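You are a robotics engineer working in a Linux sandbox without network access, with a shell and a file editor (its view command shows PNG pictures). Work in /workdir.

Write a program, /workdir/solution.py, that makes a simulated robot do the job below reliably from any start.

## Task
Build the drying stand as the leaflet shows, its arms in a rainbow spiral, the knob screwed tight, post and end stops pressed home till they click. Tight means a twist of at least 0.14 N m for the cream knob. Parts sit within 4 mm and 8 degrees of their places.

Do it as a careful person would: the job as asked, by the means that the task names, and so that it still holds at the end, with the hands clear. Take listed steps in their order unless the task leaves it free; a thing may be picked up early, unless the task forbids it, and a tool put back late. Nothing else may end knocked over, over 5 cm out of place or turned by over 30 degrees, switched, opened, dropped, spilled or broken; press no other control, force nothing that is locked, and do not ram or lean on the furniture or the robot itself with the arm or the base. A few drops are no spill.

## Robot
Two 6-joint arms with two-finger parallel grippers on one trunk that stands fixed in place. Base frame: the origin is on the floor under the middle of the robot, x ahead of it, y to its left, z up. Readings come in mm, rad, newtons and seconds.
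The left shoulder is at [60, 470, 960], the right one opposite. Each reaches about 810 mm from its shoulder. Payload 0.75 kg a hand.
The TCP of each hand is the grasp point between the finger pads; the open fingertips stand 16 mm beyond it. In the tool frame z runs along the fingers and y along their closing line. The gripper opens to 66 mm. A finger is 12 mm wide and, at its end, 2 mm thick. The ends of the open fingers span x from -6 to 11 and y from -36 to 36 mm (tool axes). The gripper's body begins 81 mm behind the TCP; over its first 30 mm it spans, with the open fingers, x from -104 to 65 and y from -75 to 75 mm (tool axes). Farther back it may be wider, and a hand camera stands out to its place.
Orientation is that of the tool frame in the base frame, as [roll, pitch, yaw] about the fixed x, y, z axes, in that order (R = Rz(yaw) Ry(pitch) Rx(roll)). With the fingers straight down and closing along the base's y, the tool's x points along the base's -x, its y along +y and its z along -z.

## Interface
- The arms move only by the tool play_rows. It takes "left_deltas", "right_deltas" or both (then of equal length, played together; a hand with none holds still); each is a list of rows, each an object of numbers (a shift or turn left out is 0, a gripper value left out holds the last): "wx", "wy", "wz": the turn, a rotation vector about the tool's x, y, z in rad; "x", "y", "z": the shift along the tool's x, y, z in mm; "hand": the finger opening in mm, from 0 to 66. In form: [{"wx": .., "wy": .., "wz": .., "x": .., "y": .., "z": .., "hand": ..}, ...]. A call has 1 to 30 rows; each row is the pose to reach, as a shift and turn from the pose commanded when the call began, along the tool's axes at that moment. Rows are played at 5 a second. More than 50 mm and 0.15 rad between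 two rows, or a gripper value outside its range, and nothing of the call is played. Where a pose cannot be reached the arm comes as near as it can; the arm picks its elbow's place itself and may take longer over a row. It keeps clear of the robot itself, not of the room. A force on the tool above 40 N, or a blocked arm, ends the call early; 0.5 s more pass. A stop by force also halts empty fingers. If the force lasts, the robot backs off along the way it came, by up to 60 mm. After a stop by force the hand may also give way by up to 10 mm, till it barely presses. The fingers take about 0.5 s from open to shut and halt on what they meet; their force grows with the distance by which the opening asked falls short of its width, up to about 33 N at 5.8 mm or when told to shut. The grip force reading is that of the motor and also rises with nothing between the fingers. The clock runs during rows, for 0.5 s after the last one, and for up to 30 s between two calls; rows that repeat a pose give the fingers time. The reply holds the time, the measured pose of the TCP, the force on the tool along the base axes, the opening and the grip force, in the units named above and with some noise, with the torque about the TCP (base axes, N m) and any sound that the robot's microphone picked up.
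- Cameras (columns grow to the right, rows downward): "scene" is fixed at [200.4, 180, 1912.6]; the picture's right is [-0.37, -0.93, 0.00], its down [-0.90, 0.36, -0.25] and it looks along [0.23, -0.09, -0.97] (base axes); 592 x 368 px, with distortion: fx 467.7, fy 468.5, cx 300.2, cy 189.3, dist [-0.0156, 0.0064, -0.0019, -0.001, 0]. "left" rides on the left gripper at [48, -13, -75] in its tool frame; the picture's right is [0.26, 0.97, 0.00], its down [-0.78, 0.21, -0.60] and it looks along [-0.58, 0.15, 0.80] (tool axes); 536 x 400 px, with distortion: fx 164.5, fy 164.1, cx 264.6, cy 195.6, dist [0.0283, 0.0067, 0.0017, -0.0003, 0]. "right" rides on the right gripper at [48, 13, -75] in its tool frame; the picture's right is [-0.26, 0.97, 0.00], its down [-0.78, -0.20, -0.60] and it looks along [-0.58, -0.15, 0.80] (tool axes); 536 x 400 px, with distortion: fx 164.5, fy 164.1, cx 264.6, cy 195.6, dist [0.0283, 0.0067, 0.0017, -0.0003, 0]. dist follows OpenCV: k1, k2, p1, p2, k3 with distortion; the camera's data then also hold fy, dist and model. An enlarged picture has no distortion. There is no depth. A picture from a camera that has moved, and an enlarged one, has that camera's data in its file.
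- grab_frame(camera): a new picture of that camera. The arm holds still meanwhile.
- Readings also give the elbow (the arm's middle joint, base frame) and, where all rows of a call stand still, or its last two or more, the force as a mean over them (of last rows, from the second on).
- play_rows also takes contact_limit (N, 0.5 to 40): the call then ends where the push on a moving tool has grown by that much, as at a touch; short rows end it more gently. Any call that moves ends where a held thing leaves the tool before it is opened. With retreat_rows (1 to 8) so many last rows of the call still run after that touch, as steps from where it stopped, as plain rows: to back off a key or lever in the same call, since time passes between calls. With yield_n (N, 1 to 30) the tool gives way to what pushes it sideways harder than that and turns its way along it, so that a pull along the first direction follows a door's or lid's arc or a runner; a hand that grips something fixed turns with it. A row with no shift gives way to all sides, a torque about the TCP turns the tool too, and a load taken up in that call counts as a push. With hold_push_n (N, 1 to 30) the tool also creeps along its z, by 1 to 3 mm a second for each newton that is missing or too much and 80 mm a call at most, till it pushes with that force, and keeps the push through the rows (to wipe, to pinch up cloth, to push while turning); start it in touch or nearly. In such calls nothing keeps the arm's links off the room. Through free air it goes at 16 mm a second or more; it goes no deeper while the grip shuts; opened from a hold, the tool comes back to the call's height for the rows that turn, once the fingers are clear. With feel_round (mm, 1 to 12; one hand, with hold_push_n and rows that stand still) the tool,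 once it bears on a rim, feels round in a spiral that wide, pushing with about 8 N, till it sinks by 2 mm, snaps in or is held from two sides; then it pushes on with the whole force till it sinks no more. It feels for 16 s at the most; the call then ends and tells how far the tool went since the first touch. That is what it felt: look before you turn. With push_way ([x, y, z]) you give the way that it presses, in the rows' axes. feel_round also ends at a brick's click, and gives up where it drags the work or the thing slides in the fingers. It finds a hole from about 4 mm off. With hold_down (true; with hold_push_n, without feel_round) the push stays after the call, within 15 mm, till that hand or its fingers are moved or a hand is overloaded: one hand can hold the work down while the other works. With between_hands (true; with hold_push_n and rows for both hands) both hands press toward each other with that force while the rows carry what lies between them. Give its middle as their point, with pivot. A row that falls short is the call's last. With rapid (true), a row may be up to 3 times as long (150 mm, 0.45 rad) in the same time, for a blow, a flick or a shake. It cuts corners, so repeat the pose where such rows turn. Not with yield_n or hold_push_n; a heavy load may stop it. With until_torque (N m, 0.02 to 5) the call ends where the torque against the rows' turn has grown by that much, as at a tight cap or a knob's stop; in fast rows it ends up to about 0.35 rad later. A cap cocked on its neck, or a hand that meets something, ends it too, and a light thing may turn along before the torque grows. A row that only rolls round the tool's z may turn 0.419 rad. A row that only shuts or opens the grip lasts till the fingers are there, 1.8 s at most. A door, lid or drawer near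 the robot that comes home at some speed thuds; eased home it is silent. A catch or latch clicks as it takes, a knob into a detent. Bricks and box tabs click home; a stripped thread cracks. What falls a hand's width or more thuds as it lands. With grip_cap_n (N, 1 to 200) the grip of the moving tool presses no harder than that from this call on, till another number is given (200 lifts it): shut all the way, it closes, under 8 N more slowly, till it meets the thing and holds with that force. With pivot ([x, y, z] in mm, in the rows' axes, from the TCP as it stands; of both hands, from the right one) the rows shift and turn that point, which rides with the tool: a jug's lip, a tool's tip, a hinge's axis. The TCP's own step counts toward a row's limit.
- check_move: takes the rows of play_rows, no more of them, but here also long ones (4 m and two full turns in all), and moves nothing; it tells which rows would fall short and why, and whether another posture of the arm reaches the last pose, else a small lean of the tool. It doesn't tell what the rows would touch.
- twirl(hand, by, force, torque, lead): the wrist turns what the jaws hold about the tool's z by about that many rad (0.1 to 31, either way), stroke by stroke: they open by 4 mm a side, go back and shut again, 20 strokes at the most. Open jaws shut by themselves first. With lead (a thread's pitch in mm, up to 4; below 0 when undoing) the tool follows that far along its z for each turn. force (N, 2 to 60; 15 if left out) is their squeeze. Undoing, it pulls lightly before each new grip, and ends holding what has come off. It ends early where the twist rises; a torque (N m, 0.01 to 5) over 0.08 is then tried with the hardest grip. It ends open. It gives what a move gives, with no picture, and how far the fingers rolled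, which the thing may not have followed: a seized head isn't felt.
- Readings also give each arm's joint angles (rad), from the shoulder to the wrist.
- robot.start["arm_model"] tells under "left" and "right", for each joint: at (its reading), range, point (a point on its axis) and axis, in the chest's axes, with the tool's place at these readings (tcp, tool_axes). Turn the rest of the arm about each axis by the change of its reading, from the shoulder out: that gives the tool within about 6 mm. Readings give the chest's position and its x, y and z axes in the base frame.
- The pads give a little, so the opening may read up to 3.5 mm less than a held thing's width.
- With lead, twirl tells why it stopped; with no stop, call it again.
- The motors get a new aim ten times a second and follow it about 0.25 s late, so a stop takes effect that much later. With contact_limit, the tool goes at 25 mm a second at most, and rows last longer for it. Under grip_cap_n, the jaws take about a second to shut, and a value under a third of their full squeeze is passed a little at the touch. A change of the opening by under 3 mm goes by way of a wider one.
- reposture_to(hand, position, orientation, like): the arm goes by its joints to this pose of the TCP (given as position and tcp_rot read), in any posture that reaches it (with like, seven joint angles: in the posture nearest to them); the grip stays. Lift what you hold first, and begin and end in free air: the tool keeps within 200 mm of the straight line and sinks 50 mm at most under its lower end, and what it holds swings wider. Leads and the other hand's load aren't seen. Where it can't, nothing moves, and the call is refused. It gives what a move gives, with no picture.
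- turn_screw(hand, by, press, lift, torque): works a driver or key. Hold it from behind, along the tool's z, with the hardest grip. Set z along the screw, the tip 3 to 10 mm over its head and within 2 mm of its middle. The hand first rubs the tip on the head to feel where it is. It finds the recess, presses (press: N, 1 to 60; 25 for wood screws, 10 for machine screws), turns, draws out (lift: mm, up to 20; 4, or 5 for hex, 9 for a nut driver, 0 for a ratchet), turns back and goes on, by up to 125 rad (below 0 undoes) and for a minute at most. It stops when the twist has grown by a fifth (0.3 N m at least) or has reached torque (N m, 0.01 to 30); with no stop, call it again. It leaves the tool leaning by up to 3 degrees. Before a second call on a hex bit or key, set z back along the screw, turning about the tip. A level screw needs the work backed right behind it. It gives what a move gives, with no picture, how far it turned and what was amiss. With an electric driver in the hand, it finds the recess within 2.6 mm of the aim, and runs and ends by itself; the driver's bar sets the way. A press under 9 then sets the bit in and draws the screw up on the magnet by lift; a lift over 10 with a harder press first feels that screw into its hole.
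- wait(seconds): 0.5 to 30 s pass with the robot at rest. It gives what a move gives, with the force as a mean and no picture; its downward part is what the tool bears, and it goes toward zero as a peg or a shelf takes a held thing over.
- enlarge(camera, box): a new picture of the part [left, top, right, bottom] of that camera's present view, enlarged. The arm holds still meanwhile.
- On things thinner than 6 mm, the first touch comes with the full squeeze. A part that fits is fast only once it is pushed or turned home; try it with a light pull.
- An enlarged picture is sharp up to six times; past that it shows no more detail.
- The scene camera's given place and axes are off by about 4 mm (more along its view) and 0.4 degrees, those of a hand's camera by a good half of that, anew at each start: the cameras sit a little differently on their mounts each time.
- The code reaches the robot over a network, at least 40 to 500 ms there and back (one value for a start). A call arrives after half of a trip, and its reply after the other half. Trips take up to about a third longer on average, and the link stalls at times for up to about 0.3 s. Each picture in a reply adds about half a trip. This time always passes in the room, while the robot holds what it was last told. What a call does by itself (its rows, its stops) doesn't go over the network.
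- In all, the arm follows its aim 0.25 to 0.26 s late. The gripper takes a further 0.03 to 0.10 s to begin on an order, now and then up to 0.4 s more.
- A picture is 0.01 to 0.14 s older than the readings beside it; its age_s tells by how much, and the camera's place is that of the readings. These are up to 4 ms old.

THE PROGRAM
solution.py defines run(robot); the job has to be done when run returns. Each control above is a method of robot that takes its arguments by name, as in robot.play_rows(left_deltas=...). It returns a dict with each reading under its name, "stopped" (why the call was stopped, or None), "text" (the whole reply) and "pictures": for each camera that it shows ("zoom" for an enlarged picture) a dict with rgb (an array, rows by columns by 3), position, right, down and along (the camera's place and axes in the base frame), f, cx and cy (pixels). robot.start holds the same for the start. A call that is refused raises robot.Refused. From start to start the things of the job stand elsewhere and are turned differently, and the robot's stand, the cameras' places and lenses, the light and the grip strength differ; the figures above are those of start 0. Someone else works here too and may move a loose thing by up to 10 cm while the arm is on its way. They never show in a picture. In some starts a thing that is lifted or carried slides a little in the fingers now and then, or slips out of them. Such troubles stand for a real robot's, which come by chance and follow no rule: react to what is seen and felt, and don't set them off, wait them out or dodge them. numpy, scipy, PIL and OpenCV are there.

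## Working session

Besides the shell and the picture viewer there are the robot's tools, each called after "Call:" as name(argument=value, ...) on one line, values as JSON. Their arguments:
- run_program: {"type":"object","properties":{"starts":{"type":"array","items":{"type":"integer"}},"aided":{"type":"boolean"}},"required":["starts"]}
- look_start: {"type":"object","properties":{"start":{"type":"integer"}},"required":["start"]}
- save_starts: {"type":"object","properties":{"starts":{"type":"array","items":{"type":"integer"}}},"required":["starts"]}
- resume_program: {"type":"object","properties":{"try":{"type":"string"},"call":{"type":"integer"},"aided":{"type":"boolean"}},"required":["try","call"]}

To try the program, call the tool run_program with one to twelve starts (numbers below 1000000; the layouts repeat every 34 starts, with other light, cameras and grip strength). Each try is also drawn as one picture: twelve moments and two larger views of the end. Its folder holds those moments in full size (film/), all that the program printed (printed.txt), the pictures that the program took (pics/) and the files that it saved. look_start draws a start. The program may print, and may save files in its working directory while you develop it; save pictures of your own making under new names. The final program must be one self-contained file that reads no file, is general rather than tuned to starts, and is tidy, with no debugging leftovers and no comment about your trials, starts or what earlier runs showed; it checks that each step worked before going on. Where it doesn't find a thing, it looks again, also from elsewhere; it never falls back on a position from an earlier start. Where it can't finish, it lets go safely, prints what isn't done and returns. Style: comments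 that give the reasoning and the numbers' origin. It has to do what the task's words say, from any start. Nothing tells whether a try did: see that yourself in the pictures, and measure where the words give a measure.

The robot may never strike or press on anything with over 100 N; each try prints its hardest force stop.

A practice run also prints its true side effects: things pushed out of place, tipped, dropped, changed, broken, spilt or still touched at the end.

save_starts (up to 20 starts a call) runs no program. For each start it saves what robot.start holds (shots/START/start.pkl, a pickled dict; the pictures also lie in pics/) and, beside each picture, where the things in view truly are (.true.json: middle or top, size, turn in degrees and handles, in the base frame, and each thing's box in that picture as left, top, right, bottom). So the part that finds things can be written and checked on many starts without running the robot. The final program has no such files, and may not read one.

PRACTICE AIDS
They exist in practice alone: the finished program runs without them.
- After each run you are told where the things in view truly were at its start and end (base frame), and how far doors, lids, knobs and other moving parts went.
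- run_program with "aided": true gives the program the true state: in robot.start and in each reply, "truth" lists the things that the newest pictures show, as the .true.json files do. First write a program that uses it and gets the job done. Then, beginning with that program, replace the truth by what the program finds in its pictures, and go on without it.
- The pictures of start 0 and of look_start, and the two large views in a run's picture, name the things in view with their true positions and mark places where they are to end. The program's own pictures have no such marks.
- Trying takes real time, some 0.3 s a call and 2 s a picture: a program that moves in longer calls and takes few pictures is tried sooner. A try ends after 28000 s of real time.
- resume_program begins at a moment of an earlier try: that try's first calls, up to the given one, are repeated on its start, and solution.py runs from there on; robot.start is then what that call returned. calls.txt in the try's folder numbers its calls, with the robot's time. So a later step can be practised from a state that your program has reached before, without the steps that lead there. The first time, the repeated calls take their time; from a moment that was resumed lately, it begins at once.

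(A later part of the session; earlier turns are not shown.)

```bash
cd /workdir; for d in runs/071_start*; do echo "== $d"; grep -n "STEP knob" $d/log.txt | head -2; awk '/STEP knob/{f=1} /STEP .*stop/{f=0} f' $d/log.txt | grep -E "knob|tighten|stroke|reseat|Trouble|trouble" | tail -24 | cut -c1-150; done | head -330
```

```text
== runs/071_start32
782: 686 STEP knob
 699   hold knob 0.82 [-3.0 0.1 -1.5 -0.9 -0.5 0.1] 29.20
 700 CHECKPOINT knob held clock 1201.80 real 1456
 702   hold knob 0.84 [-0.0 0.5 0.0 0.0 -0.0 0.2] 29.20
 705   hold knob 0.83 [0.2 -0.1 -0.5 -0.0 0.0 0.2] 29.20
 720   knob 0.81 [-1.5 -0.3 6.9]
 724   stroke False 2.69 0.12 [2.1 -0.9 5.0] 31.10 []
 727   knob 0.84 [-1.7 -0.1 5.4]
 734   stroke False 2.70 0.08 [0.5 -0.3 4.2] 31.50 []
 737   knob 0.83 [-1.3 0.1 4.7]
 743   stroke False 2.69 0.11 [-3.1 0.4 1.8] 31.70 []
 746   knob 0.81 [-1.5 -0.2 3.7]
 750   stroke False 2.68 0.12 [-0.6 -0.8 4.2] 31.10 []
 753   knob 0.82 [-1.2 0.0 2.4]
 760   stroke False 2.70 0.11 [-1.0 0.3 3.8] 31.10 []
 763   knob 0.77 [-1.7 -0.1 1.3]
 769   stroke False 2.69 0.11 [-2.8 0.2 3.8] 31.30 []
 772   knob 0.83 [-1.4 -0.0 0.1]
 780   stroke True 2.08 -0.11 [-1.6 0.4 0.3] 31.50 []
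 783   knob 0.81 [-1.5 -0.0 -0.7]
 792    tighten -2.71 [0.0 11.0] [-1.3 0.2 18.3]
 793    tighten -2.71 [11.0 18.0] [-0.5 -0.2 18.1]
 794    tighten -2.71 [18.0 15.0] [-0.7 -0.2 17.2]
 795    tighten -2.70 [15.0 12.0] [-0.9 0.6 17.7]
 796    tighten -2.70 [12.0 18.0] [-2.5 0.3 17.5]
== runs/071_start33
718: 624 STEP knob
 712   stroke False 2.70 0.08 [-0.9 -0.4 5.3] 31.10 []
 715   knob 0.75 [-1.2 0.5 -0.6]
 718   stroke True 2.06 -0.16 [0.4 0.5 -0.5] 31.30 []
 721   knob 0.77 [-1.2 0.2 -1.4]
 729    tighten -2.70 [0.0 2.0] [-2.3 1.0 17.8]
 730    tighten -2.69 [2.0 8.0] [1.5 -0.9 18.9]
 731    tighten -2.68 [8.0 8.0] [-3.3 0.0 17.3]
 732    tighten -2.67 [8.0 9.0] [0.3 -0.7 19.2]
 733    tighten -2.66 [9.0 13.0] [0.5 -1.4 18.6]
 734    tighten -2.66 [13.0 10.0] [-3.4 -0.3 18.2]
 735    tighten -2.65 [10.0 13.0] [-2.3 -0.7 18.7]
 736    tighten -2.64 [13.0 13.0] [-0.3 -1.6 18.7]
 737    tighten -2.64 [13.0 10.0] [0.3 -2.1 19.6]
 738    tighten -2.63 [10.0 10.0] [-0.3 -1.4 18.9]
 739    tighten -2.63 [10.0 7.0] [0.8 -0.8 21.1]
 740    tighten -2.61 [7.0 11.0] [0.0 -1.4 19.6]
 741    tighten -2.60 [11.0 11.0] [-3.0 -0.1 18.6]
 742    tighten -2.60 [11.0 7.0] [-1.2 -1.0 19.2]
 743    tighten -2.59 [7.0 10.0] [-0.2 -1.6 19.0]
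 744    tighten -2.59 [10.0 10.0] [0.0 -1.6 21.0]
 745    tighten -2.57 [10.0 15.0] [-0.7 -1.2 19.3]
 746    tighten -2.57 [15.0 5.0] [0.4 -0.4 19.0]
 747    tighten -2.56 [5.0 15.0] [-0.7 -1.1 18.4]
 748    tighten -2.55 [15.0 16.0] [1.9 -1.7 19.9]
== runs/071_start35
700: 606 STEP knob
 708   stroke True 1.85 -0.16 [-0.5 -0.1 0.2] 31.70 []
 711   knob 0.67 [-1.8 0.8 -1.5]
 716    tighten -2.69 [0.0 1.0] [0.6 0.0 18.3]
 717    tighten -2.68 [1.0 0.0] [1.3 0.4 18.2]
 718    tighten -2.67 [0.0 1.0] [1.3 -0.5 17.6]
 719    tighten -2.66 [1.0 3.0] [0.1 0.4 16.7]
 720    tighten -2.65 [3.0 2.0] [1.8 -0.7 17.4]
 721    tighten -2.64 [2.0 6.0] [0.4 0.5 17.4]
 722    tighten -2.63 [6.0 4.0] [0.1 -0.3 16.9]
 723    tighten -2.62 [4.0 7.0] [0.3 0.9 16.2]
 724    tighten -2.61 [7.0 10.0] [0.8 -0.2 16.1]
 725    tighten -2.60 [10.0 10.0] [-0.5 -0.7 16.0]
 726    tighten -2.59 [10.0 6.0] [0.1 0.7 15.9]
 727    tighten -2.58 [6.0 9.0] [1.3 0.7 16.5]
 728    tighten -2.58 [9.0 8.0] [-1.3 1.9 16.8]
 729    tighten -2.57 [8.0 11.0] [0.8 -0.5 17.3]
 730    tighten -2.56 [11.0 10.0] [0.1 -0.7 17.2]
 731    tighten -2.56 [10.0 13.0] [1.0 -0.5 16.3]
 732    tighten -2.55 [13.0 14.0] [-1.2 0.6 16.5]
 733    tighten -2.54 [14.0 12.0] [-1.5 -0.9 14.0]
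 734    tighten -2.54 [12.0 18.0] [1.3 -0.4 16.0]
 735    tighten -2.53 [18.0 16.0] [1.2 -0.4 17.3]
 736    tighten -2.53 [16.0 7.0] [2.6 -1.1 18.1]
 737    tighten -2.52 [7.0 18.0] [2.6 -0.6 17.0]
== runs/071_start37
768: 665 STEP knob
 691   hold knob 0.84 [-0.5 0.7 0.8 -0.3 0.0 0.4] 29.00
 692 CHECKPOINT knob held clock 1256.80 real 1539
 694   hold knob 0.80 [0.9 0.3 0.4 -0.1 0.2 0.3] 29.00
 697   hold knob 0.79 [-0.1 -0.1 -0.3 0.3 0.0 -0.0] 29.00
 712   knob 0.78 [-2.5 1.5 7.0]
 719   stroke False 2.70 0.09 [1.9 -0.8 1.6] 31.40 []
 722   knob 0.82 [-2.7 1.3 5.9]
 728   stroke False 2.69 0.07 [2.5 -0.3 3.7] 30.90 []
 731   knob 0.83 [-2.6 1.3 4.7]
 740   stroke False 2.69 0.12 [2.6 -1.9 2.5] 31.10 []
 743   knob 0.76 [-2.6 1.2 3.9]
 748   stroke False 2.69 0.10 [2.4 -1.0 4.7] 31.50 []
 751   knob 0.80 [-2.6 1.3 2.5]
 757   stroke False 2.69 0.09 [-0.9 0.8 1.8] 31.60 []
 760   knob 0.80 [-2.9 1.2 1.4]
 765   stroke False 2.69 0.12 [1.8 -0.5 3.5] 30.90 []
 768   knob 0.81 [-3.1 1.1 0.6]
 774   stroke True 1.53 -0.16 [-0.5 1.0 0.3] 31.20 []
 777   knob 0.79 [-3.1 1.0 -0.2]
 788    tighten -2.71 [0.0 14.0] [2.5 -2.4 17.6]
 789    tighten -2.71 [14.0 19.0] [3.4 -1.8 18.6]
 790    tighten -2.70 [19.0 19.0] [3.9 -1.9 18.4]
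 791    tighten -2.69 [19.0 12.0] [2.9 -1.6 17.7]
 792    tighten -2.69 [12.0 15.0] [3.9 -2.7 18.1]
== runs/071_start38
702: 609 STEP knob
 722    tighten -2.65 [2.5 6.5] [1.6 -1.1 17.1]
 723    tighten -2.64 [6.5 5.5] [4.0 -0.3 15.8]
 724    tighten -2.64 [5.5 3.5] [0.2 -1.0 15.5]
 725    tighten -2.62 [3.5 1.5] [2.1 0.7 16.3]
 726    tighten -2.61 [1.5 5.5] [2.3 0.3 15.8]
 727    tighten -2.60 [5.5 9.5] [0.8 0.3 16.1]
 728    tighten -2.59 [9.5 10.5] [1.8 -0.7 13.7]
 729    tighten -2.59 [10.5 4.5] [1.9 -0.2 15.1]
 730    tighten -2.58 [4.5 11.5] [0.7 -0.9 15.0]
 731    tighten -2.57 [11.5 10.5] [1.4 0.1 14.9]
 732    tighten -2.56 [10.5 10.5] [1.2 -0.9 15.9]
 733    tighten -2.55 [10.5 10.5] [1.1 -0.5 15.1]
 734    tighten -2.55 [10.5 6.5] [0.3 -1.0 15.5]
 735    tighten -2.54 [6.5 11.5] [0.6 -0.5 14.6]
 736    tighten -2.53 [11.5 9.5] [0.8 0.2 15.4]
 737    tighten -2.52 [9.5 12.5] [1.0 -0.9 14.7]
 738    tighten -2.51 [12.5 13.5] [1.2 -0.6 14.8]
 739    tighten -2.51 [13.5 5.5] [0.7 -0.8 14.6]
 740    tighten -2.50 [5.5 14.5] [0.4 -0.6 14.7]
 741    tighten -2.50 [14.5 12.5] [1.0 -0.2 15.2]
 742    tighten -2.49 [12.5 17.5] [1.4 -1.0 14.8]
 743    tighten -2.49 [17.5 10.5] [0.7 -0.5 14.7]
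 744    tighten -2.48 [10.5 15.5] [0.9 -0.1 14.8]
 745    tighten -2.47 [15.5 17.5] [0.3 0.6 13.1]
== runs/071_start41
710: 605 STEP knob
1115: 982 STEP knob again
 687   knob 0.77 [-1.3 0.3 -0.2]
 692   stroke False 2.70 0.10 [-0.8 0.9 3.8] 31.50 []
 695   knob 0.77 [-1.3 0.0 -1.3]
 700   stroke True 1.82 -0.19 [-0.6 -0.2 -0.4] 31.30 []
 703   knob 0.73 [-1.4 0.1 -2.0]
 710    tighten -2.68 [0.0 15.5] [-1.5 0.1 19.4]
 711    tighten -2.67 [15.5 6.5] [-1.9 0.4 19.1]
 712    tighten -2.67 [6.5 12.5] [-1.5 0.5 17.5]
 713    tighten -2.66 [12.5 9.5] [0.4 0.4 20.7]
 714    tighten -2.66 [9.5 17.5] [0.9 0.2 22.9]
 715    tighten -2.65 [17.5 9.5] [1.0 0.1 23.9]
 716    tighten -2.64 [9.5 16.5] [0.0 -0.1 22.7]
 982 STEP knob again
 984   look_at knob 0.82 0.82 [1.2 -1.5 0.0] [0.5 -1.0 -5.0]
 986   look_at knob 0.68 0.66 [-0.1 0.0 0.1] [0.0 0.3 -10.2]
 988   look_at knob 0.58 0.45 [-0.4 0.2 1.1] [-0.0 0.2 -11.2]
 991   knob 0.77 [-1.4 -1.1 -0.8]
 995    reseat [2.7 -0.2 13.9] ['snap']
 998   knob 0.74 [-0.4 0.8 -2.2]
1005    tighten -2.69 [0.0 15.5] [1.5 -0.4 21.2]
1006    tighten -2.68 [15.5 15.5] [2.4 -0.4 20.3]
1007    tighten -2.68 [15.5 16.5] [-0.5 0.0 17.3]
1008    tighten -2.67 [16.5 17.5] [0.6 0.7 18.1]
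1009    tighten -2.67 [17.5 20.5] [-0.4 0.3 17.1]
== runs/071_start44
705: 603 STEP knob
 644   knob 0.82 [-0.2 -0.1 5.7]
 651   stroke False 2.69 0.09 [-2.2 -0.3 5.0] 31.00 []
 654   knob 0.76 [-0.0 0.1 4.5]
 662   stroke False 2.70 0.08 [-0.9 -0.3 3.1] 31.00 []
 665   knob 0.79 [-0.2 -0.0 3.6]
 670   stroke False 2.69 0.05 [1.6 -0.3 4.3] 31.00 []
 673   knob 0.79 [-0.1 0.2 2.4]
 679   stroke False 2.70 0.06 [0.7 -0.2 4.4] 31.00 []
 682   knob 0.75 [-0.4 0.1 1.5]
 691   stroke False 2.69 0.05 [-1.6 0.3 1.7] 31.60 []
 694   knob 0.82 [-0.1 0.1 0.5]
 699   stroke False 2.69 0.09 [-0.1 -0.2 1.9] 31.30 []
 702   knob 0.73 [-0.3 -0.0 -0.5]
 713   stroke True -2.58 -0.13 [-0.7 -0.2 -0.5] 31.90 []
 716   knob 0.73 [-0.4 -0.1 -0.6]
 724    tighten -2.70 [0.0 6.0] [0.2 0.3 16.6]
 725    tighten -2.69 [6.0 9.0] [2.0 0.3 16.5]
 726    tighten -2.68 [9.0 9.0] [2.1 -0.3 16.7]
 727    tighten -2.67 [9.0 16.0] [1.0 0.4 14.6]
 728    tighten -2.67 [16.0 14.0] [2.4 0.0 13.9]
 729    tighten -2.66 [14.0 10.0] [1.9 -0.2 15.7]
 730    tighten -2.66 [10.0 19.0] [0.4 0.4 14.7]
 731    tighten -2.65 [19.0 12.0] [-1.3 0.0 14.3]
 732    tighten -2.64 [12.0 15.0] [1.7 0.4 14.0]
== runs/071_start48
740: 637 STEP knob
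 677   knob 0.84 [-1.8 0.2 5.6]
 680   stroke False 2.69 0.13 [-1.0 1.3 0.4] 31.50 []
 683   knob 0.86 [-1.9 -0.1 4.6]
 686   stroke False 2.68 0.06 [1.5 -0.1 3.4] 31.10 []
 689   knob 0.84 [-2.0 -0.1 3.8]
 696   stroke False 2.69 0.10 [1.8 -1.1 0.2] 31.30 []
 699   knob 0.84 [-2.1 -0.0 2.4]
 702   stroke False 2.69 0.08 [2.5 -0.8 4.5] 31.50 []
 705   knob 0.81 [-1.9 0.1 1.3]
 709   stroke False 2.69 0.10 [1.3 1.1 0.7] 31.50 []
 712   knob 0.80 [-1.9 -0.2 0.4]
 718   stroke False 2.69 0.07 [0.2 0.3 1.4] 31.10 []
 721   knob 0.83 [-1.8 -0.2 -0.7]
 724   stroke False 2.69 0.16 [-0.9 0.7 2.5] 31.50 []
 727   knob 0.83 [-2.0 0.0 -1.6]
 731   stroke True -2.62 -0.20 [-0.3 0.7 1.0] 31.30 ['pop']
 734   knob 0.80 [-1.9 -0.5 -1.7]
 737    reseat [-1.7 1.2 15.8] ['snap']
 740   knob 0.83 [-2.0 -0.2 -1.6]
 745    tighten -2.70 [0.0 2.0] [-1.7 0.9 16.3]
 746    tighten -2.69 [2.0 22.0] [-1.0 2.1 17.9]
 747    tighten -2.69 [22.0 12.0] [-0.9 0.2 16.2]
 748    tighten -2.69 [12.0 18.0] [0.1 0.3 17.1]
 749    tighten -2.68 [18.0 21.0] [-1.0 0.6 17.8]
== runs/071_start55
== runs/071_start56
754: 647 STEP knob
 752    tighten -2.66 [4.5 13.5] [0.0 0.6 17.9]
 753    tighten -2.66 [13.5 9.5] [-0.2 -0.2 18.6]
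 754    tighten -2.65 [9.5 11.5] [0.5 -0.1 16.9]
 755    tighten -2.64 [11.5 10.5] [-0.1 -0.4 15.6]
 756    tighten -2.63 [10.5 4.5] [-1.5 0.0 16.5]
 757    tighten -2.62 [4.5 -2.5] [0.3 -0.4 16.3]
 758    tighten -2.60 [-2.5 2.5] [0.9 -1.0 16.7]
 759    tighten -2.60 [2.5 -0.5] [1.1 -0.2 17.4]
 760    tighten -2.58 [-0.5 9.5] [2.4 -0.3 14.7]
 761    tighten -2.58 [9.5 7.5] [-0.6 -0.1 15.9]
 762    tighten -2.57 [7.5 4.5] [-0.4 0.7 15.4]
 763    tighten -2.56 [4.5 2.5] [2.1 -0.2 14.7]
 764    tighten -2.55 [2.5 9.5] [1.0 -0.1 14.0]
 765    tighten -2.54 [9.5 9.5] [2.1 -1.0 14.4]
 766    tighten -2.53 [9.5 11.5] [1.9 -0.4 15.7]
 767    tighten -2.53 [11.5 7.5] [1.3 0.6 14.6]
 768    tighten -2.52 [7.5 9.5] [1.1 -0.1 14.1]
 769    tighten -2.51 [9.5 11.5] [1.1 0.0 13.4]
 770    tighten -2.51 [11.5 9.5] [1.0 -0.3 13.8]
 771    tighten -2.49 [9.5 15.5] [1.6 0.0 14.5]
 772    tighten -2.49 [15.5 10.5] [1.6 -1.2 14.0]
 773    tighten -2.49 [10.5 9.5] [-1.4 -1.0 14.3]
 774    tighten -2.48 [9.5 15.5] [-0.5 -0.4 13.7]
 775    tighten -2.47 [15.5 16.5] [3.2 -0.3 15.3]
== runs/071_start58
737: 636 STEP knob
 649   hold knob 0.77 [-0.2 -0.1 0.1 0.1 -0.1 0.1] 30.70
 652   hold knob 0.85 [-0.3 1.3 -0.1 -0.3 0.0 -0.3] 30.70
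 670   knob 0.81 [-1.2 0.6 7.2]
 676   stroke False 2.69 0.07 [0.5 -0.7 5.8] 31.40 []
 679   knob 0.84 [-1.3 0.9 5.9]
 689   stroke False 2.69 0.03 [2.4 -1.6 5.2] 31.70 []
 692   knob 0.79 [-1.2 1.0 4.8]
 700   stroke False 2.69 0.09 [2.9 -2.2 4.9] 31.00 []
 703   knob 0.82 [-1.1 0.7 4.1]
 710   stroke False 2.70 0.06 [0.6 -1.0 4.7] 31.20 []
 713   knob 0.81 [-1.7 0.7 2.9]
 721   stroke False 2.69 0.06 [1.5 -0.7 6.0] 31.20 []
 724   knob 0.82 [-1.4 0.8 1.5]
 734   stroke False 2.69 0.10 [2.3 -0.9 5.4] 31.20 []
 737   knob 0.81 [-2.6 -0.1 0.6]
 744   stroke False 2.69 0.11 [2.3 -0.6 4.6] 31.70 []
 747   knob 0.84 [-2.4 -0.0 -0.3]
 750   stroke True -0.35 -0.12 [-0.2 0.3 0.0] 31.70 []
 753   knob 0.84 [-2.3 -0.1 -1.0]
 760    tighten -2.70 [0.0 -4.5] [-2.7 0.8 18.0]
 761    tighten -2.69 [-4.5 27.5] [-2.2 1.0 18.2]
 762    tighten -2.69 [27.5 19.5] [-2.6 1.0 18.3]
 763    tighten -2.69 [19.5 25.5] [-2.1 0.0 18.3]
 764    tighten -2.68 [25.5 26.5] [-2.3 0.3 19.3]
== runs/071_start60
```

```bash
cd /workdir; head -5 runs/073_start34/calls.txt | cut -c1-300; wc -l runs/073_start*/calls.txt; grep -n "until_torque" runs/073_start34/calls.txt | cut -c1-200 | head -20
```

```text
1 1.3 s reposture_to
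2 2.9 s reposture_to
3 4.5 s play_rows
4 4.5 s grab_frame
5 4.6 s enlarge
  1043 runs/073_start34/calls.txt
  1016 runs/073_start36/calls.txt
  1076 runs/073_start39/calls.txt
  1056 runs/073_start40/calls.txt
  1023 runs/073_start42/calls.txt
  1036 runs/073_start43/calls.txt
  1033 runs/073_start45/calls.txt
  1007 runs/073_start46/calls.txt
  1013 runs/073_start47/calls.txt
  1022 runs/073_start49/calls.txt
  1041 runs/073_start50/calls.txt
   988 runs/073_start51/calls.txt
 12354 total
```

```bash
cd /workdir; ls runs/073_start34/film | head -40; ls runs/073_start34/pics | tail -6; cat runs/073_start34/printed.txt; sed -n 60,160p src/j_stand.py; grep -n "PLACES" -A12 src/f_world.py | head -60
```

```text
00_0s.png
01_35s.png
02_110s.png
03_162s.png
04_228s.png
05_360s.png
06_497s.png
07_765s.png
08_897s.png
09_1062s.png
10_1308s.png
11_1469s.png
990_zoom.json
990_zoom.png
991_zoom.json
991_zoom.png
998_zoom.json
998_zoom.png
Setback: the purple is not where it was.
The drying stand is built.
            note.picture(views[-1], [(base.shape, motion @ base.pose)], "base")  # dev
            if last < SEEN - (0.05 if len(views) == 1 else 0.15):  # a peg alone hardly stands out from its pad
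                self.stand_astray = True
                raise Trouble(f"the seat of the {part.name} is not where it was")
        return shift(*off) @ seat

    def lookouts(self, tool, spike):
        """Readings for two pictures of the spike, a little above this tool pose; the nearer comes last."""
        hand, chosen = self.right, []
        offsets = np.array([(aside * np.cos(a), aside * np.sin(a), up) for up in range(12, 70, 7) for aside in (0, 12, 25, 40, 55, 80)
                            for a in np.arange(0, 360, 30 if aside else 360) * DEG])
        costs = 1.5 * np.hypot(*offsets[:, :2].T) + offsets[:, 2]
        rim = carry(spike @ AROUND[::3], [7, 0, 0])[:, 0]
        for _ in range(2):
            for offset in offsets[np.argsort(costs)]:
                pose = shift(*offset) @ tool
                q = hand.solve(pose)
                if (np.isfinite(q).all() and hand.sees(pose, rim)
                        and hand.room(q, hand.opening, self.world.others(), hand.outline())[0] > 3):
                    break
            else:
                raise Trouble("the seat can't be seen")
            note("  lookout", offset)  # dev
            chosen.insert(0, q)
            # The other picture is to be taken some 40 mm across the line of sight from this one.
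            sight = (pose @ hand.lens() - spike)[:3, 3]
            across = np.linalg.norm(np.cross(offsets - offset, sight), axis=1) / np.linalg.norm(sight)
            costs = costs + 6 * np.maximum(40 - across, 0)
        return chosen

    def miss(self, seat):
        """How far the held part's origin is from the seat's."""
        return (self.right.tool() @ self.right.grip - seat)[:3, 3]

    def enter(self, part, seat, entry):
        """Thread the part in: down in small steps as long as it is in line, else back into line."""
        hand, mouth = self.right, self.right.grip[:3, 3]
        slack = CAPTURE[part.kind] / 2
        if np.hypot(*self.miss(seat)[:2]) > 4:
            hand.glide(seat @ shift(z=entry + 14) @ inv(hand.grip))
        hand.glide(seat @ shift(z=entry + 3.5) @ inv(hand.grip), 5)
        for step in range(40):
            miss, beyond = self.miss(seat @ shift(z=entry)), -hand.overreach(mouth)[2]
            note("   enter", miss, hand.overreach(mouth), hand.force)  # dev
            aside = np.hypot(*miss[:2])
            # A stop that is out of line needs more of its peg; the knob's thread begins 2.5 mm into its hole.
            depth = (4.5 if aside < 1 else 6.5) if part.kind == "stop" else 1.2 if part.kind == "knob" and beyond > 2 else 3.5
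            if miss[2] < -depth:
                return
            if beyond > (4 if hand.force[2] > 3.5 else 8):  # friction alone reads up to 3 N here
                if part.kind == "stop" and miss[2] < -4.5:
                    return
                break
            down = 2.5 if aside < slack * (1 + step / 25) or miss[2] < -1.5 else np.clip(miss[2] - 2, 0, 2)
            hand.nudge(-np.r_[np.clip(miss[:2], -3, 3), down], mouth)
        raise Trouble(f"the {part.name} doesn't go in")

    def guide(self, seat, height):
        """Move the threaded part, level, to this height over its seat, half giving way to what guides it."""
        hand = self.right
        try:
            hand.glide(shift(*self.miss(seat)[:2] / 2, height) @ seat @ inv(hand.grip), 5, free=False, contact_limit=18)
        except Trouble:
            if not hand.load:
                raise

    def lower(self, part, seat, entry):
        """Slide the part down to its seat. Held back, an arm swings in the fingers and locks on the
        post, so it is watched and set level again. What sticks where the hexagons meet is also turned."""
        hand, way, swings, turned = self.right, 12, [0, 5 * DEG, -5 * DEG, 10 * DEG, -10 * DEG], seat
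        while True:
            goal = max(self.miss(seat)[2] - way, -3)
            self.guide(turned, goal)
            if part.kind == "arm" or self.miss(seat)[2] > goal + 6:
                hand.check_hold()
            note("   lower", self.miss(seat), hand.overreach(hand.grip[:3, 3]), hand.force)  # dev
            height = self.miss(seat)[2]
            if height < (HOME if goal < 0 else HOME / 2):
                return
            way = 14 if height > entry - TAPER else 35
            if height > goal + 0.2 * way + 4:
                if not swings:
                    raise Trouble(f"the {part.name} sticks on its way down")
                swing, way = swings.pop(0), 14
                turned = seat @ turn(2, swing) if height > entry - TAPER - 4 else turned
                self.guide(turned, height + 3)

    def press_post(self):
        for force in (8, 12, 16, 20, 25):
            if self.heed_post():
                self.right.push(force)
                note("   press", self.right.tool()[:3, 3], self.right.force)  # dev
        if self.heed_post():
            raise Trouble("the post doesn't click")

    def check_peg(self, stop, seat):
        """The arm gives way so easily that only a picture tells whether its peg is in the stop."""
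        hand, arm = self.right, self.base_of(stop)
        held = hand.tool() @ hand.grip
        view = hand.picture(ball(seat[:3, 3], 18))
        view.screens.append((stop.shape, hand.grip))
```

```bash
cd /workdir; for d in runs/071_start{32,37,44,58,33,35,38,41,48,56}; do echo "== $d"; awk '/STEP post/{f=1} /STEP dish/{f=0} f' $d/log.txt | tail -7 | cut -c1-170; grep "seated" $d/log.txt | cut -c1-80 | awk '{print $5,$6,$7,$8}' | head -10 | tr '\n' '|'; echo; done
```

```text
== runs/071_start32
 250    lower [-0.5 -0.5 6.9] [0.1 0.1 -0.3] [1.2 -0.2 0.9]
 251 REPLY  heard: snap
 251    move right 2 [-0.1 9.5 2.4 7.8 -5.9 -11.9] bias [1.1 -1.5 -2.6 4.3 0.9 1.5] [-6.3 2.5 6.4]
 251    lower [-0.2 -0.8 0.9] [0.9 -0.1 -3.5] [-6.3 2.5 6.4]
 254    move right 6 [-2.0 2.3 -1.0 4.1 3.9 -3.0] bias [1.1 -1.5 -2.6 4.3 0.9 1.5] [0.2 0.3 -2.4]
 255   look_at post 0.74 0.74 [-0.1 -0.5 2.1] [-0.6 0.2 0.4]
 255   seated [-1.6 -0.1 2.1 -0.0 0.6 0.4]
2.1 -0.0 0.6 0.4]|0.0 0.1 0.1 0.6]|-1.0 -0.8 0.4 -9.5]|-0.4 -0.2 2.1 -0.2]|0.1 1.6 1.7 -0.1]|2.4 1.0 2.0 -0.2]|0.6 0.8 1.9 -0.1]|1.8 0.9 2.8 -0.1]|2.3 -0.4 -0.4 0.7]|0.3 3.5 3.6 1.1]|
== runs/071_start37
 224    lower [0.2 0.5 5.3] [-0.3 -0.0 -0.2] [2.2 1.5 0.0]
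 225 REPLY  heard: snap
 225    move right 2 [-2.0 8.7 -3.0 1.5 -5.4 3.9] bias [1.0 -4.2 1.5 -5.2 1.8 -0.7] [-7.6 1.0 8.3]
 225    lower [0.1 0.3 0.7] [0.5 0.6 -3.6] [-7.6 1.0 8.3]
 228    move right 5 [2.5 0.9 0.4 -1.1 2.7 8.5] bias [1.0 -4.2 1.5 -5.2 1.8 -0.7] [-1.1 -0.5 -4.2]
 229   look_at post 0.67 0.67 [-0.4 0.9 0.2] [0.0 -0.3 0.1]
 229   seated [-1.0 0.1 0.2 0.3 0.1 0.1]
0.2 0.3 0.1 0.1]|1.4 -0.2 0.1 1.2]|-1.1 -0.0 0.2 1.6]|1.5 -0.0 2.3 -0.0]|2.0 1.3 2.2 -0.0]|1.4 0.8 2.4 0.2]|2.0 0.1 1.9 -0.1]|2.8 0.6 3.0 0.1]|2.8 3.0 4.9 -0.0]|2.0 2.7 4.6 1.1]|
== runs/071_start44
 187    lower [0.3 -0.1 3.8] [-1.1 1.2 -1.1] [-0.4 0.9 0.5]
 188 REPLY  heard: snap
 188    move right 2 [1.3 4.9 2.4 1.7 -9.9 -4.3] bias [0.1 -2.5 -1.7 5.8 1.4 -1.1] [-3.2 0.6 5.7]
 188    lower [0.1 -0.0 0.4] [-0.0 -0.5 -3.3] [-3.2 0.6 5.7]
 191    move right 6 [0.0 -6.1 1.8 -2.4 2.6 1.5] bias [0.1 -2.5 -1.7 5.8 1.4 -1.1] [0.1 0.0 -2.9]
 192   look_at post 0.80 0.80 [0.1 -0.6 0.9] [-0.1 0.0 0.1]
 192   seated [-0.7 -0.2 0.9 -0.0 0.1 0.1]
0.9 -0.0 0.1 0.1]|-0.3 0.1 0.1 2.4]|-0.2 -1.1 -0.6 -7.9]|1.3 -0.8 2.1 0.1]|1.1 1.0 2.5 0.1]|2.9 1.5 2.7 0.0]|1.5 0.3 1.8 -0.0]|2.0 0.2 3.0 0.3]|1.1 1.8 2.3 0.3]|1.0 2.3 4.6 0.8]|
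== runs/071_start58
 216    lower [-0.6 0.2 6.7] [-0.6 0.2 -0.9] [-1.7 0.9 1.5]
 217 REPLY  heard: snap
 217    move right 2 [0.9 6.4 3.3 0.5 -8.1 -2.6] bias [2.6 -6.0 0.2 5.6 2.8 -2.0] [-7.4 4.6 7.5]
 217    lower [0.1 -0.9 0.9] [0.2 -0.2 -3.7] [-7.4 4.6 7.5]
 220    move right 6 [-3.7 7.0 -4.5 -1.0 1.1 4.0] bias [2.6 -6.0 0.2 5.6 2.8 -2.0] [-5.3 5.9 2.3]
 221   look_at post 0.78 0.78 [-0.2 -1.1 0.6] [-0.2 -0.2 -0.0]
 221   seated [-1.5 -0.3 0.6 -0.2 0.2 -0.0]
0.6 -0.2 0.2 -0.0]|-0.3 -0.3 -0.0 -1.3]|-0.5 -0.4 -0.1 11.0]|1.4 -0.6 2.2 0.2]|-0.2 0.6 1.7 0.2]|2.9 1.1 3.6 0.4]|2.4 1.6 2.4 0.2]|1.4 1.3 1.9 0.2]|1.9 2.4 4.5 0.3]|0.8 -4.5 1.6 -2.6]|
== runs/071_start33
 230    move right 2 [1.4 6.5 6.5 6.1 -14.0 -9.6] bias [-1.5 -1.5 -6.6 7.3 4.6 -2.4] [-5.9 2.9 7.2]
 230    lower [0.7 -0.8 1.8] [1.1 -2.1 -3.8] [-5.9 2.9 7.2]
 231 REPLY  heard: snap
 231    press [440.3 -631.0 815.6] [-1.1 0.6 3.1]
 234    move right 6 [-1.6 -2.4 5.4 -3.6 -5.7 2.2] bias [-1.5 -1.5 -6.6 7.3 4.6 -2.4] [-0.4 0.5 -3.5]
 235   look_at post 0.76 0.76 [-0.8 -1.3 1.7] [-0.2 0.2 0.5]
 235   seated [-2.0 -0.2 1.7 -0.0 0.3 0.5]
1.7 -0.0 0.3 0.5]|-0.1 -0.1 -0.2 1.2]|-1.1 0.0 1.6 -7.7]|2.1 -0.1 2.0 0.3]|1.1 0.6 1.7 0.2]|2.4 1.6 3.3 0.5]|2.1 0.7 2.0 0.4]|2.3 0.9 2.3 0.4]|2.7 2.4 4.6 0.2]|1.4 -0.5 5.2 -1.7]|
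== runs/071_start35
 206    move right 3 [-0.1 3.1 -0.6 -4.8 -4.4 0.9] bias [-0.2 -3.4 -2.7 5.9 6.0 -1.0] [-2.2 0.9 4.9]
 206    lower [1.3 1.4 -1.0] [-0.3 -0.5 -1.7] [-2.2 0.9 4.9]
 207 REPLY  heard: snap
 207    press [424.7 -589.5 817.0] [-0.7 -0.6 2.6]
 210    move right 6 [-0.8 -0.8 -1.3 -3.3 -0.9 2.9] bias [-0.2 -3.4 -2.7 5.9 6.0 -1.0] [-0.2 0.9 -3.7]
 211   look_at post 0.64 0.64 [0.1 0.2 0.2] [0.4 -0.3 0.4]
 211   seated [1.2 -0.3 0.2 -0.2 -0.5 0.4]
0.2 -0.2 -0.5 0.4]|-0.4 0.2 -0.1 1.2]|-0.7 -0.6 -0.3 -4.4]|1.8 -0.7 2.2 0.0]|2.1 0.8 2.7 -0.0]|1.5 0.4 1.9 -0.0]|2.3 2.1 2.5 0.2]|-0.1 0.2 0.7 -0.1]|1.0 2.9 4.0 0.2]|1.0 -0.2 4.8 1.0]|
== runs/071_start38
 189    lower [-0.6 0.1 8.2] [-0.3 -0.6 -1.0] [2.3 -0.4 0.3]
 190 REPLY  heard: snap
 190    move right 3 [-1.8 8.3 -1.6 3.1 -6.0 1.9] bias [0.7 -4.6 2.2 -3.9 2.6 1.2] [-7.0 0.1 7.1]
 190    lower [0.2 0.1 1.2] [0.0 0.2 -3.8] [-7.0 0.1 7.1]
 193    move right 5 [-0.0 1.2 -3.9 2.7 0.7 -3.0] bias [0.7 -4.6 2.2 -3.9 2.6 1.2] [-6.2 -2.7 1.4]
 194   look_at post 0.66 0.66 [0.3 0.9 -0.3] [-0.3 -0.0 0.4]
 194   seated [-0.5 0.2 -0.3 0.1 -0.3 0.4]
-0.3 0.1 -0.3 0.4]|-0.7 0.0 -0.0 -0.8]|0.1 -0.2 0.0 -0.4]|1.6 -0.4 2.0 -0.0]|1.6 1.6 2.3 0.2]|2.4 1.5 3.1 0.1]|1.4 0.9 2.0 0.1]|2.3 0.8 2.7 0.0]|2.0 2.5 4.3 0.2]|0.4 0.1 5.1 4.3]|
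== runs/071_start41
 176    lower [0.1 0.5 8.1] [0.1 -0.1 -0.5] [0.0 -0.1 1.1]
 177 REPLY  heard: snap
 177    move right 3 [-0.8 4.2 2.4 -0.0 -9.0 4.0] bias [1.7 -1.0 -1.1 -5.6 3.7 2.3] [-7.0 -1.2 6.1]
 177    lower [-0.0 0.2 0.1] [1.0 0.5 -2.8] [-7.0 -1.2 6.1]
 180    move right 6 [-2.6 -2.9 -4.5 1.7 4.1 -7.9] bias [1.7 -1.0 -1.1 -5.6 3.7 2.3] [-0.9 -0.7 -2.1]
 181   look_at post 0.70 0.70 [-0.1 -0.4 0.5] [0.5 -0.1 -0.2]
 181   seated [-0.6 -0.0 0.5 -0.0 0.5 -0.2]
0.5 -0.0 0.5 -0.2]|1.0 -0.0 -0.0 0.1]|-0.4 -0.9 0.5 -15.2]|1.2 -1.0 2.0 -0.3]|1.5 0.3 1.2 -0.5]|2.5 0.9 3.2 -0.4]|1.7 0.4 2.0 -0.5]|2.1 1.7 2.2 -0.7]|1.7 2.1 5.0 -0.5]|1.3 0.8 5.2 -0.5]|
== runs/071_start48
 198    lower [0.2 -0.1 7.8] [-0.1 0.1 -0.7] [0.3 -0.5 0.5]
 199 REPLY  heard: snap
 199    move right 3 [0.2 5.4 2.8 1.5 -8.5 -0.9] bias [-0.6 -2.9 -3.3 3.9 8.1 -1.2] [-5.2 4.4 5.3]
 199    lower [0.1 -0.6 0.4] [0.1 -0.4 -3.3] [-5.2 4.4 5.3]
 202    move right 5 [-1.9 3.1 3.4 2.1 -5.4 2.6] bias [-0.6 -2.9 -3.3 3.9 8.1 -1.2] [-3.4 6.1 2.3]
 203   look_at post 0.81 0.81 [-0.6 -1.6 0.1] [0.1 -0.2 0.5]
 203   seated [-1.4 -0.1 0.1 -0.1 -0.2 0.5]
0.1 -0.1 -0.2 0.5]|-0.8 0.1 -0.3 -0.2]|-1.1 0.8 1.6 1.8]|1.4 -1.6 -2.2 1.1]|-0.1 1.3 1.8 0.3]|-0.6 0.9 1.6 0.4]|1.9 0.6 2.4 0.3]|1.5 0.6 2.8 0.4]|1.2 2.0 -0.1 -0.1]|1.2 5.1 0.1 0.3]|
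== runs/071_start56
 219    lower [0.6 -0.9 7.4] [-0.7 0.1 -0.9] [0.6 0.2 0.1]
 220 REPLY  heard: snap
 220    move right 3 [-1.4 4.4 1.2 -6.1 -7.3 5.5] bias [1.7 -1.6 -5.0 -1.0 7.3 -1.9] [-5.4 1.5 7.7]
 220    lower [0.4 -1.1 -0.6] [0.6 1.4 -2.2] [-5.4 1.5 7.7]
 223    move right 6 [1.9 1.2 5.6 -4.4 -0.9 4.9] bias [1.7 -1.6 -5.0 -1.0 7.3 -1.9] [4.0 1.0 -3.2]
 224   look_at post 0.73 0.73 [-1.2 1.0 1.3] [0.3 -0.1 0.1]
 224   seated [-1.8 0.2 1.3 0.3 0.2 0.1]
1.3 0.3 0.2 0.1]|-0.2 0.1 -0.1 -1.7]|-1.1 -0.0 0.4 2.3]|0.3 -0.5 2.2 -0.6]|1.9 1.8 2.1 -0.7]|2.2 1.2 2.3 -0.6]|1.8 1.1 1.8 -0.6]|1.3 0.9 1.9 -0.7]|0.9 0.1 2.8 -0.7]|1.3 5.2 1.2 3.6]|
```

```bash
cd /workdir; cat dev/harness.py; cat dev/script.py | head -40; cat src/devlog.py; f=$(ls shots/0/pics/*scene*.true.json | head -1); head -c 1500 $f
```

```text
import os,sys,pickle,glob,time,traceback,re
os.environ.setdefault('OMP_NUM_THREADS','1')
import devlog
from devlog import note
from j_stand import *
from tools import draw
class Spy:
    def __init__(s,r): s.r=r; s.start=r.start; s.Refused=r.Refused; s.last=r.start; s.truth=None; s.full=False
    def __getattr__(s,n):
        f=getattr(s.r,n)
        def g(**k):
            devlog.CALLS[0]+=1
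            if time.time()-T0[0]>LIMIT[0]: raise KeyboardInterrupt('dev time limit')
            try: rep=f(**k)
            except s.r.Refused as e: note('REFUSED',n,e); raise
            if 'clock' in rep: s.last=rep
            if rep.get('truth'): s.truth=rep['truth']
            t=rep.get('text','')
            extra=[l for l in t.split('\n') if re.search('sound|heard|click|thud|crack|microphone|short|body|as near',l,re.I)]
            if s.full: note('TEXT',t)
            elif rep.get('stopped') or extra: note('REPLY',(rep.get('stopped') or '').split(';')[0],*extra)
            return rep
        return g
def attach(job,r):
    job.robot=r
    if r is not None: job.mishaps=(Trouble,r.Refused,ValueError)
    for h in job.hands: h.robot=r
def checkpoint(job,label):
    r=job.robot; rep=r.wait(seconds=.5); attach(job,None); job.mishaps=None
    key=np.r_[rep['clock'],rep['right_position'],rep['left_position']]
    name=f"/workdir/dev/ck/{os.path.basename(os.getcwd())}_{devlog.CALLS[0]}"
    np.save(name+'.npy',key); pickle.dump((job,devlog.CALLS[0]),open(name+'.pkl','wb')); attach(job,r)
    note('CHECKPOINT',label,'clock',rep['clock'],'real',round(time.time()-T0[0]))
T0=[0]; LIMIT=[3000]
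def picture(view,items,label):
    os.makedirs('ov',exist_ok=True)
    cv2.imwrite(f'ov/{devlog.CALLS[0]:04d}.jpg',draw(view,items,mask=False,text=f'{devlog.CALLS[0]} {label}'),[cv2.IMWRITE_JPEG_QUALITY,92])
    pickle.dump((view.arm.side,view.arm.errors,view.arm.mount,{k:v for k,v in view.__dict__.items() if k in('size','focal','centre','distortion','q')},view.arm.opening,cv2.imencode('.png',view.rgb)[1],[([k for k,v in SHAPES.items() if v is s][0],p) for s,p in items]),open(f'ov/{devlog.CALLS[0]:04d}.pkl','wb'))
def save(label,views):
    pickle.dump([(v.arm.side,v.arm.errors,v.arm.mount,{k:x for k,x in v.__dict__.items() if k in('size','focal','centre','distortion','q')},v.arm.opening,cv2.imencode('.png',v.rgb)[1],[]) for v in views],open(f'{label}_{devlog.CALLS[0]}.pkl','wb'))
def run(robot):
    T0[0]=time.time(); devlog.OUT[0]=open('log.txt','w'); devlog.CALLS[0]=0
    note.picture,note.save,note.checkpoint=picture,save,checkpoint
    r=Spy(robot)
    try:
        if robot.start['clock']>0:
            s=robot.start; key=np.r_[s['clock'],s['right_position'],s['left_position']]
            n=os.getcwd().split('_')[-1]; import script
            f=max((f for f in glob.glob(f'/workdir/dev/ck/{script.FROM}_{n}_*.npy') if np.load(f)[0]<key[0]+.6),key=lambda f:np.load(f)[0])
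            job,devlog.CALLS[0]=pickle.load(open(f[:-3]+'pkl','rb')); attach(job,r); job.__class__=Builder
            note('RESUMED',f,np.abs(np.load(f)-key).sum())
        else: job=Builder(r)
        import script; script.script(job)
    except BaseException as e:
        note(traceback.format_exc()); print('EXC',repr(e)[:200])
    note('END real',round(time.time()-T0[0]),'clock',r.last['clock'])
from harness import *
FROM='071'
def script(job):
    LIMIT[0]=5200
    job.work(); note('UNDONE',job.undone())
import numpy as np,time,sys
OUT=[sys.stdout]; CALLS=[0]
def fmt(a):
    if isinstance(a,(float,np.floating)): return f'{a:.2f}'
    if isinstance(a,np.ndarray): return '['+' '.join(f'{v:.1f}' for v in a.ravel())+']'
    return str(a)
def note(*a):
    print(f'{CALLS[0]:4d}',*map(fmt,a),file=OUT[0],flush=True)
note.picture=lambda *a:None
note.save=lambda *a:None
note.checkpoint=lambda *a:None
{"time_s": 0.0, "things": [{"name": "cream stand foot", "centre": [545.0, 40.0, 756.0], "size": [140.0, 140.0, 40.0], "yaw": -90.0, "tilt": 0, "foot_top_z": [736.0, 776.0], "box": [276, 138, 329, 190]}, {"name": "white drip dish", "centre": [549.0, 419.0, 745.0], "size": [114.0, 114.0, 18.0], "yaw": 91.0, "tilt": 0, "foot_top_z": [736.0, 754.0], "box": [140, 190, 186, 235]}, {"name": "white sleeve", "centre": [566.0, 222.0, 766.0], "size": [26.0, 26.0, 60.0], "yaw": -96.0, "tilt": 0, "foot_top_z": [736.0, 796.0], "box": [226, 170, 239, 186]}, {"name": "red stand arm", "centre": [445.0, -230.0, 747.0], "size": [138.0, 32.0, 22.0], "yaw": -90.0, "tilt": 0, "foot_top_z": [736.0, 758.0], "box": [386, 151, 436, 175]}, {"name": "orange stand arm", "centre": [371.0, 400.0, 747.0], "size": [138.0, 32.0, 22.0], "yaw": 90.0, "tilt": 0, "foot_top_z": [736.0, 758.0], "box": [165, 262, 220,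 289]}, {"name": "yellow stand arm", "centre": [510.0, -230.0, 747.0], "size": [138.0, 32.0, 22.0], "yaw": -90.0, "tilt": 0, "foot_top_z": [736.0, 758.0], "box": [376, 129, 425, 154]}, {"name": "green stand arm", "centre": [458.0, 178.0, 747.0], "size": [138.0, 32.0, 22.0], "yaw": -179.0, "tilt": 0, "foot_top_z": [736.0, 758.0], "box": [250, 186, 270, 225]}, {"name": "blue stand arm", "centre": [374.0, -164.0, 747.0], "size": [138.0, 32.0, 22.0], "yaw": -86.0, "tilt": 0, "foot_top_z": [736.0, 758.0], "box": [374, 182, 423, 210]}, {"name": "purple stand arm", "centre": [445.0, 310.0, 747.0], "size": [138
```

```bash
cd /workdir; grep -n "def push" -A32 src/*.py | cut -d- -f2- | cut -c1-170; grep -n "def roll" -A24 src/*.py | cut -d- -f2- | cut -c1-170; grep -n "def fingers(" -A22 src/*.py | cut -d- -f2- | cut -c1-170; grep -n "STIFFNESS =" src/*.py; grep -n "PLACES" -B2 -A10 src/c_shapes.py src/e_finding.py src/g_planning.py | head -70; sed -n 770,802p runs/071_start37/calls.txt
```

```text
src/h_hand.py:112:    def push(self, force):
113-        """Press down with this force, of which the joints' friction keeps back some 4 N."""
114-        aim = self.rest(self.q) + self.lag(self.q, -force * UP, TIP)
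115-        self.checked(self.play([np.r_[aim[:5], self.aim[5]]] * 2))
116-
117-    def back_off(self):
118-        """Get away from whatever a failed step has left the hand close to."""
119-        try:
120-            if self.load and self.load.kind == "foot":
121-                return self.let_go("loose")
122-            if self.shut and not self.load and self.opening > 1.5:  # they are on something that is to stay
123-                self.fingers(min(self.opening + 16, 66))
124-            if self.room(self.q, self.opening, self.world.others(), self.outline())[0] < 20 or self.tool()[2, 3] < 790:
125-                self.glide(shift(z=30) @ self.tool() if self.load else self.tool() @ shift(z=-40), 8)
126-        except (Trouble, self.robot.Refused):
127-            self.play([self.rest(self.q)])
128-
129-    def park(self):
130-        self.travel(self.solve(self.own(PARKED)), 0)
131-
132-    def picture(self, points=None):
133-        """A picture enlarged round these points, or of the whole view."""
134-        return View(self.snap(None if points is None else self.box_round(points)), self)
135-
136-    def box_round(self, points):
137-        pixels, size = self.wide.pixels(carry(inv(self.tool() @ self.lens()), points)), self.wide.size
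138-        low, high = np.clip(pixels.min(0), 0, size), np.clip(pixels.max(0), 0, size)
139-        half = size / 2 * np.clip(((high - low) / size).max(), 1 / 6, 0.9)
140-        middle = np.clip((low + high) / 2, half, size - half)
141-        return np.r_[middle - half, middle + half].round().astype(int).tolist()
142-
143-    def snap(self, box=None):
144-        reply = self.robot.enlarge(camera=self.side, box=box) if box else self.robot.grab_frame(camera=self.side)
src/b_arm.py:159:    def roll(self, angle, step=0.4, dwell=1, **options):
160-        """Turn the last joint alone; such rows may be up to 0.419 rad long."""
161-        count = int(abs(angle) / step) + 1
162-        rows = [{"wz": angle * min(k + 1, count) / count} for k in range(count + dwell)]
163-        reply = self.robot.play_rows(**{self.side + "_deltas": rows}, **options)
164-        return self.played(reply, self.aim + [0, 0, 0, 0, 0, angle])
165-
166-    def played(self, reply, aim):
167-        """Take in a reply. Where the rows were cut short, the motors' torque tells what their aim is now."""
168-        self.read(reply)
169-        cut = bool(reply["stopped"]) or np.abs(self.q - aim)[:3].max() > 0.3
170-        self.aim = self.rest(self.q) + self.felt_lag() if cut else aim.copy()
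171-        self.guessed |= cut
172-        return cut
173-
174-    def reposture(self, q):
175-        """A move to a pose given outright, after which the aim is known again."""
176-        pose = shift(*SHOULDER[self.side]) @ links(q)[6]
177-        reply = self.robot.reposture_to(
178-            hand=self.side, position=pose[:3, 3].tolist(),
179-            orientation=Rotation.from_matrix(pose[:3, :3]).as_euler("xyz").tolist(),
180-            like=np.insert(q * SENSE[self.side], 2, 0).tolist())
181-        self.bias, self.guessed = np.zeros(6), False
182-        self.played(reply, q)
183-
-
src/i_job.py:165:    def roll_over(self, arm):
166-        """The hand can lean by 36 degrees either way over the table. So a toppled arm is rolled
167-        by 72 degrees, and let go with its hub just clear, to settle a quarter turn nearer upright."""
168-        roll = np.arctan2(*arm.pose[2, 1:3])
169-        rolled = shift(z=18) @ turn(0, np.sign(roll) * (108 if abs(roll) > 135 * DEG else 18) * DEG) @ shift(z=-6)
170-
171-        def spots_of(hand):
172-            spots, costs = self.spots_for(hand, arm)
173-            return spots @ rolled, costs
174-
175-        return self.any_hand(arm, spots_of)
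176-
177-    def next_spot(self, part, goals, rise):
178-        """How to get on with a part that the right hand can't bring to a goal from where it lies."""
179-        toppled = lean(part.pose) > 45 * DEG
180-        if toppled and part.kind == "arm":
181-            return self.roll_over(part)
182-        return (self.relay(part, goals, rise) or toppled and part.kind in ("sleeve", "knob", "stop") and self.turn_round(part)
183-                or self.any_hand(part, lambda hand: self.spots_for(hand, part)))
184-
185-    def fetch(self, part):
186-        """Get the part into the right hand, held so that it can be brought to its seat."""
187-        goals, rise = self.seats(part)
188-        if self.right.load is part and self.right.plan(part, goals, rise):
189-            return
src/h_hand.py:108:    def fingers(self, opening, force=200):
109-        """Open or shut the fingers; with a limit on their force they take a second."""
110-        self.play([self.aim] * (3 if force == 200 else 6), opening, grip_cap_n=force)
111-
112-    def push(self, force):
113-        """Press down with this force, of which the joints' friction keeps back some 4 N."""
114-        aim = self.rest(self.q) + self.lag(self.q, -force * UP, TIP)
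115-        self.checked(self.play([np.r_[aim[:5], self.aim[5]]] * 2))
116-
117-    def back_off(self):
118-        """Get away from whatever a failed step has left the hand close to."""
119-        try:
120-            if self.load and self.load.kind == "foot":
121-                return self.let_go("loose")
122-            if self.shut and not self.load and self.opening > 1.5:  # they are on something that is to stay
123-                self.fingers(min(self.opening + 16, 66))
124-            if self.room(self.q, self.opening, self.world.others(), self.outline())[0] < 20 or self.tool()[2, 3] < 790:
125-                self.glide(shift(z=30) @ self.tool() if self.load else self.tool() @ shift(z=-40), 8)
126-        except (Trouble, self.robot.Refused):
127-            self.play([self.rest(self.q)])
128-
129-    def park(self):
130-        self.travel(self.solve(self.own(PARKED)), 0)
src/b_arm.py:17:STIFFNESS = np.array([70, 200, 230, 88, 122, 21]) * 1000.0
770 1436.4 s play_rows
771 1437.7 s play_rows
772 1441.2 s play_rows
773 1442.5 s play_rows
774 1449.2 s play_rows
775 1450.7 s play_rows
776 1454.0 s play_rows
777 1454.4 s enlarge
778 1456.0 s play_rows
779 1457.3 s play_rows
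780 1458.6 s play_rows
781 1459.9 s play_rows
782 1461.2 s play_rows
783 1462.5 s play_rows
784 1463.9 s play_rows
785 1467.4 s play_rows
786 1469.5 s play_rows
787 1470.8 s play_rows
788 1472.0 s play_rows
789 1473.1 s play_rows
790 1474.2 s play_rows
791 1475.3 s play_rows
792 1476.4 s play_rows
793 1477.7 s play_rows
794 1479.8 s play_rows
795 1482.1 s play_rows
796 1483.2 s reposture_to
797 1486.6 s play_rows
798 1487.0 s grab_frame
799 1487.6 s enlarge
800 1493.8 s play_rows
801 1494.2 s grab_frame
802 1494.8 s enlarge
```

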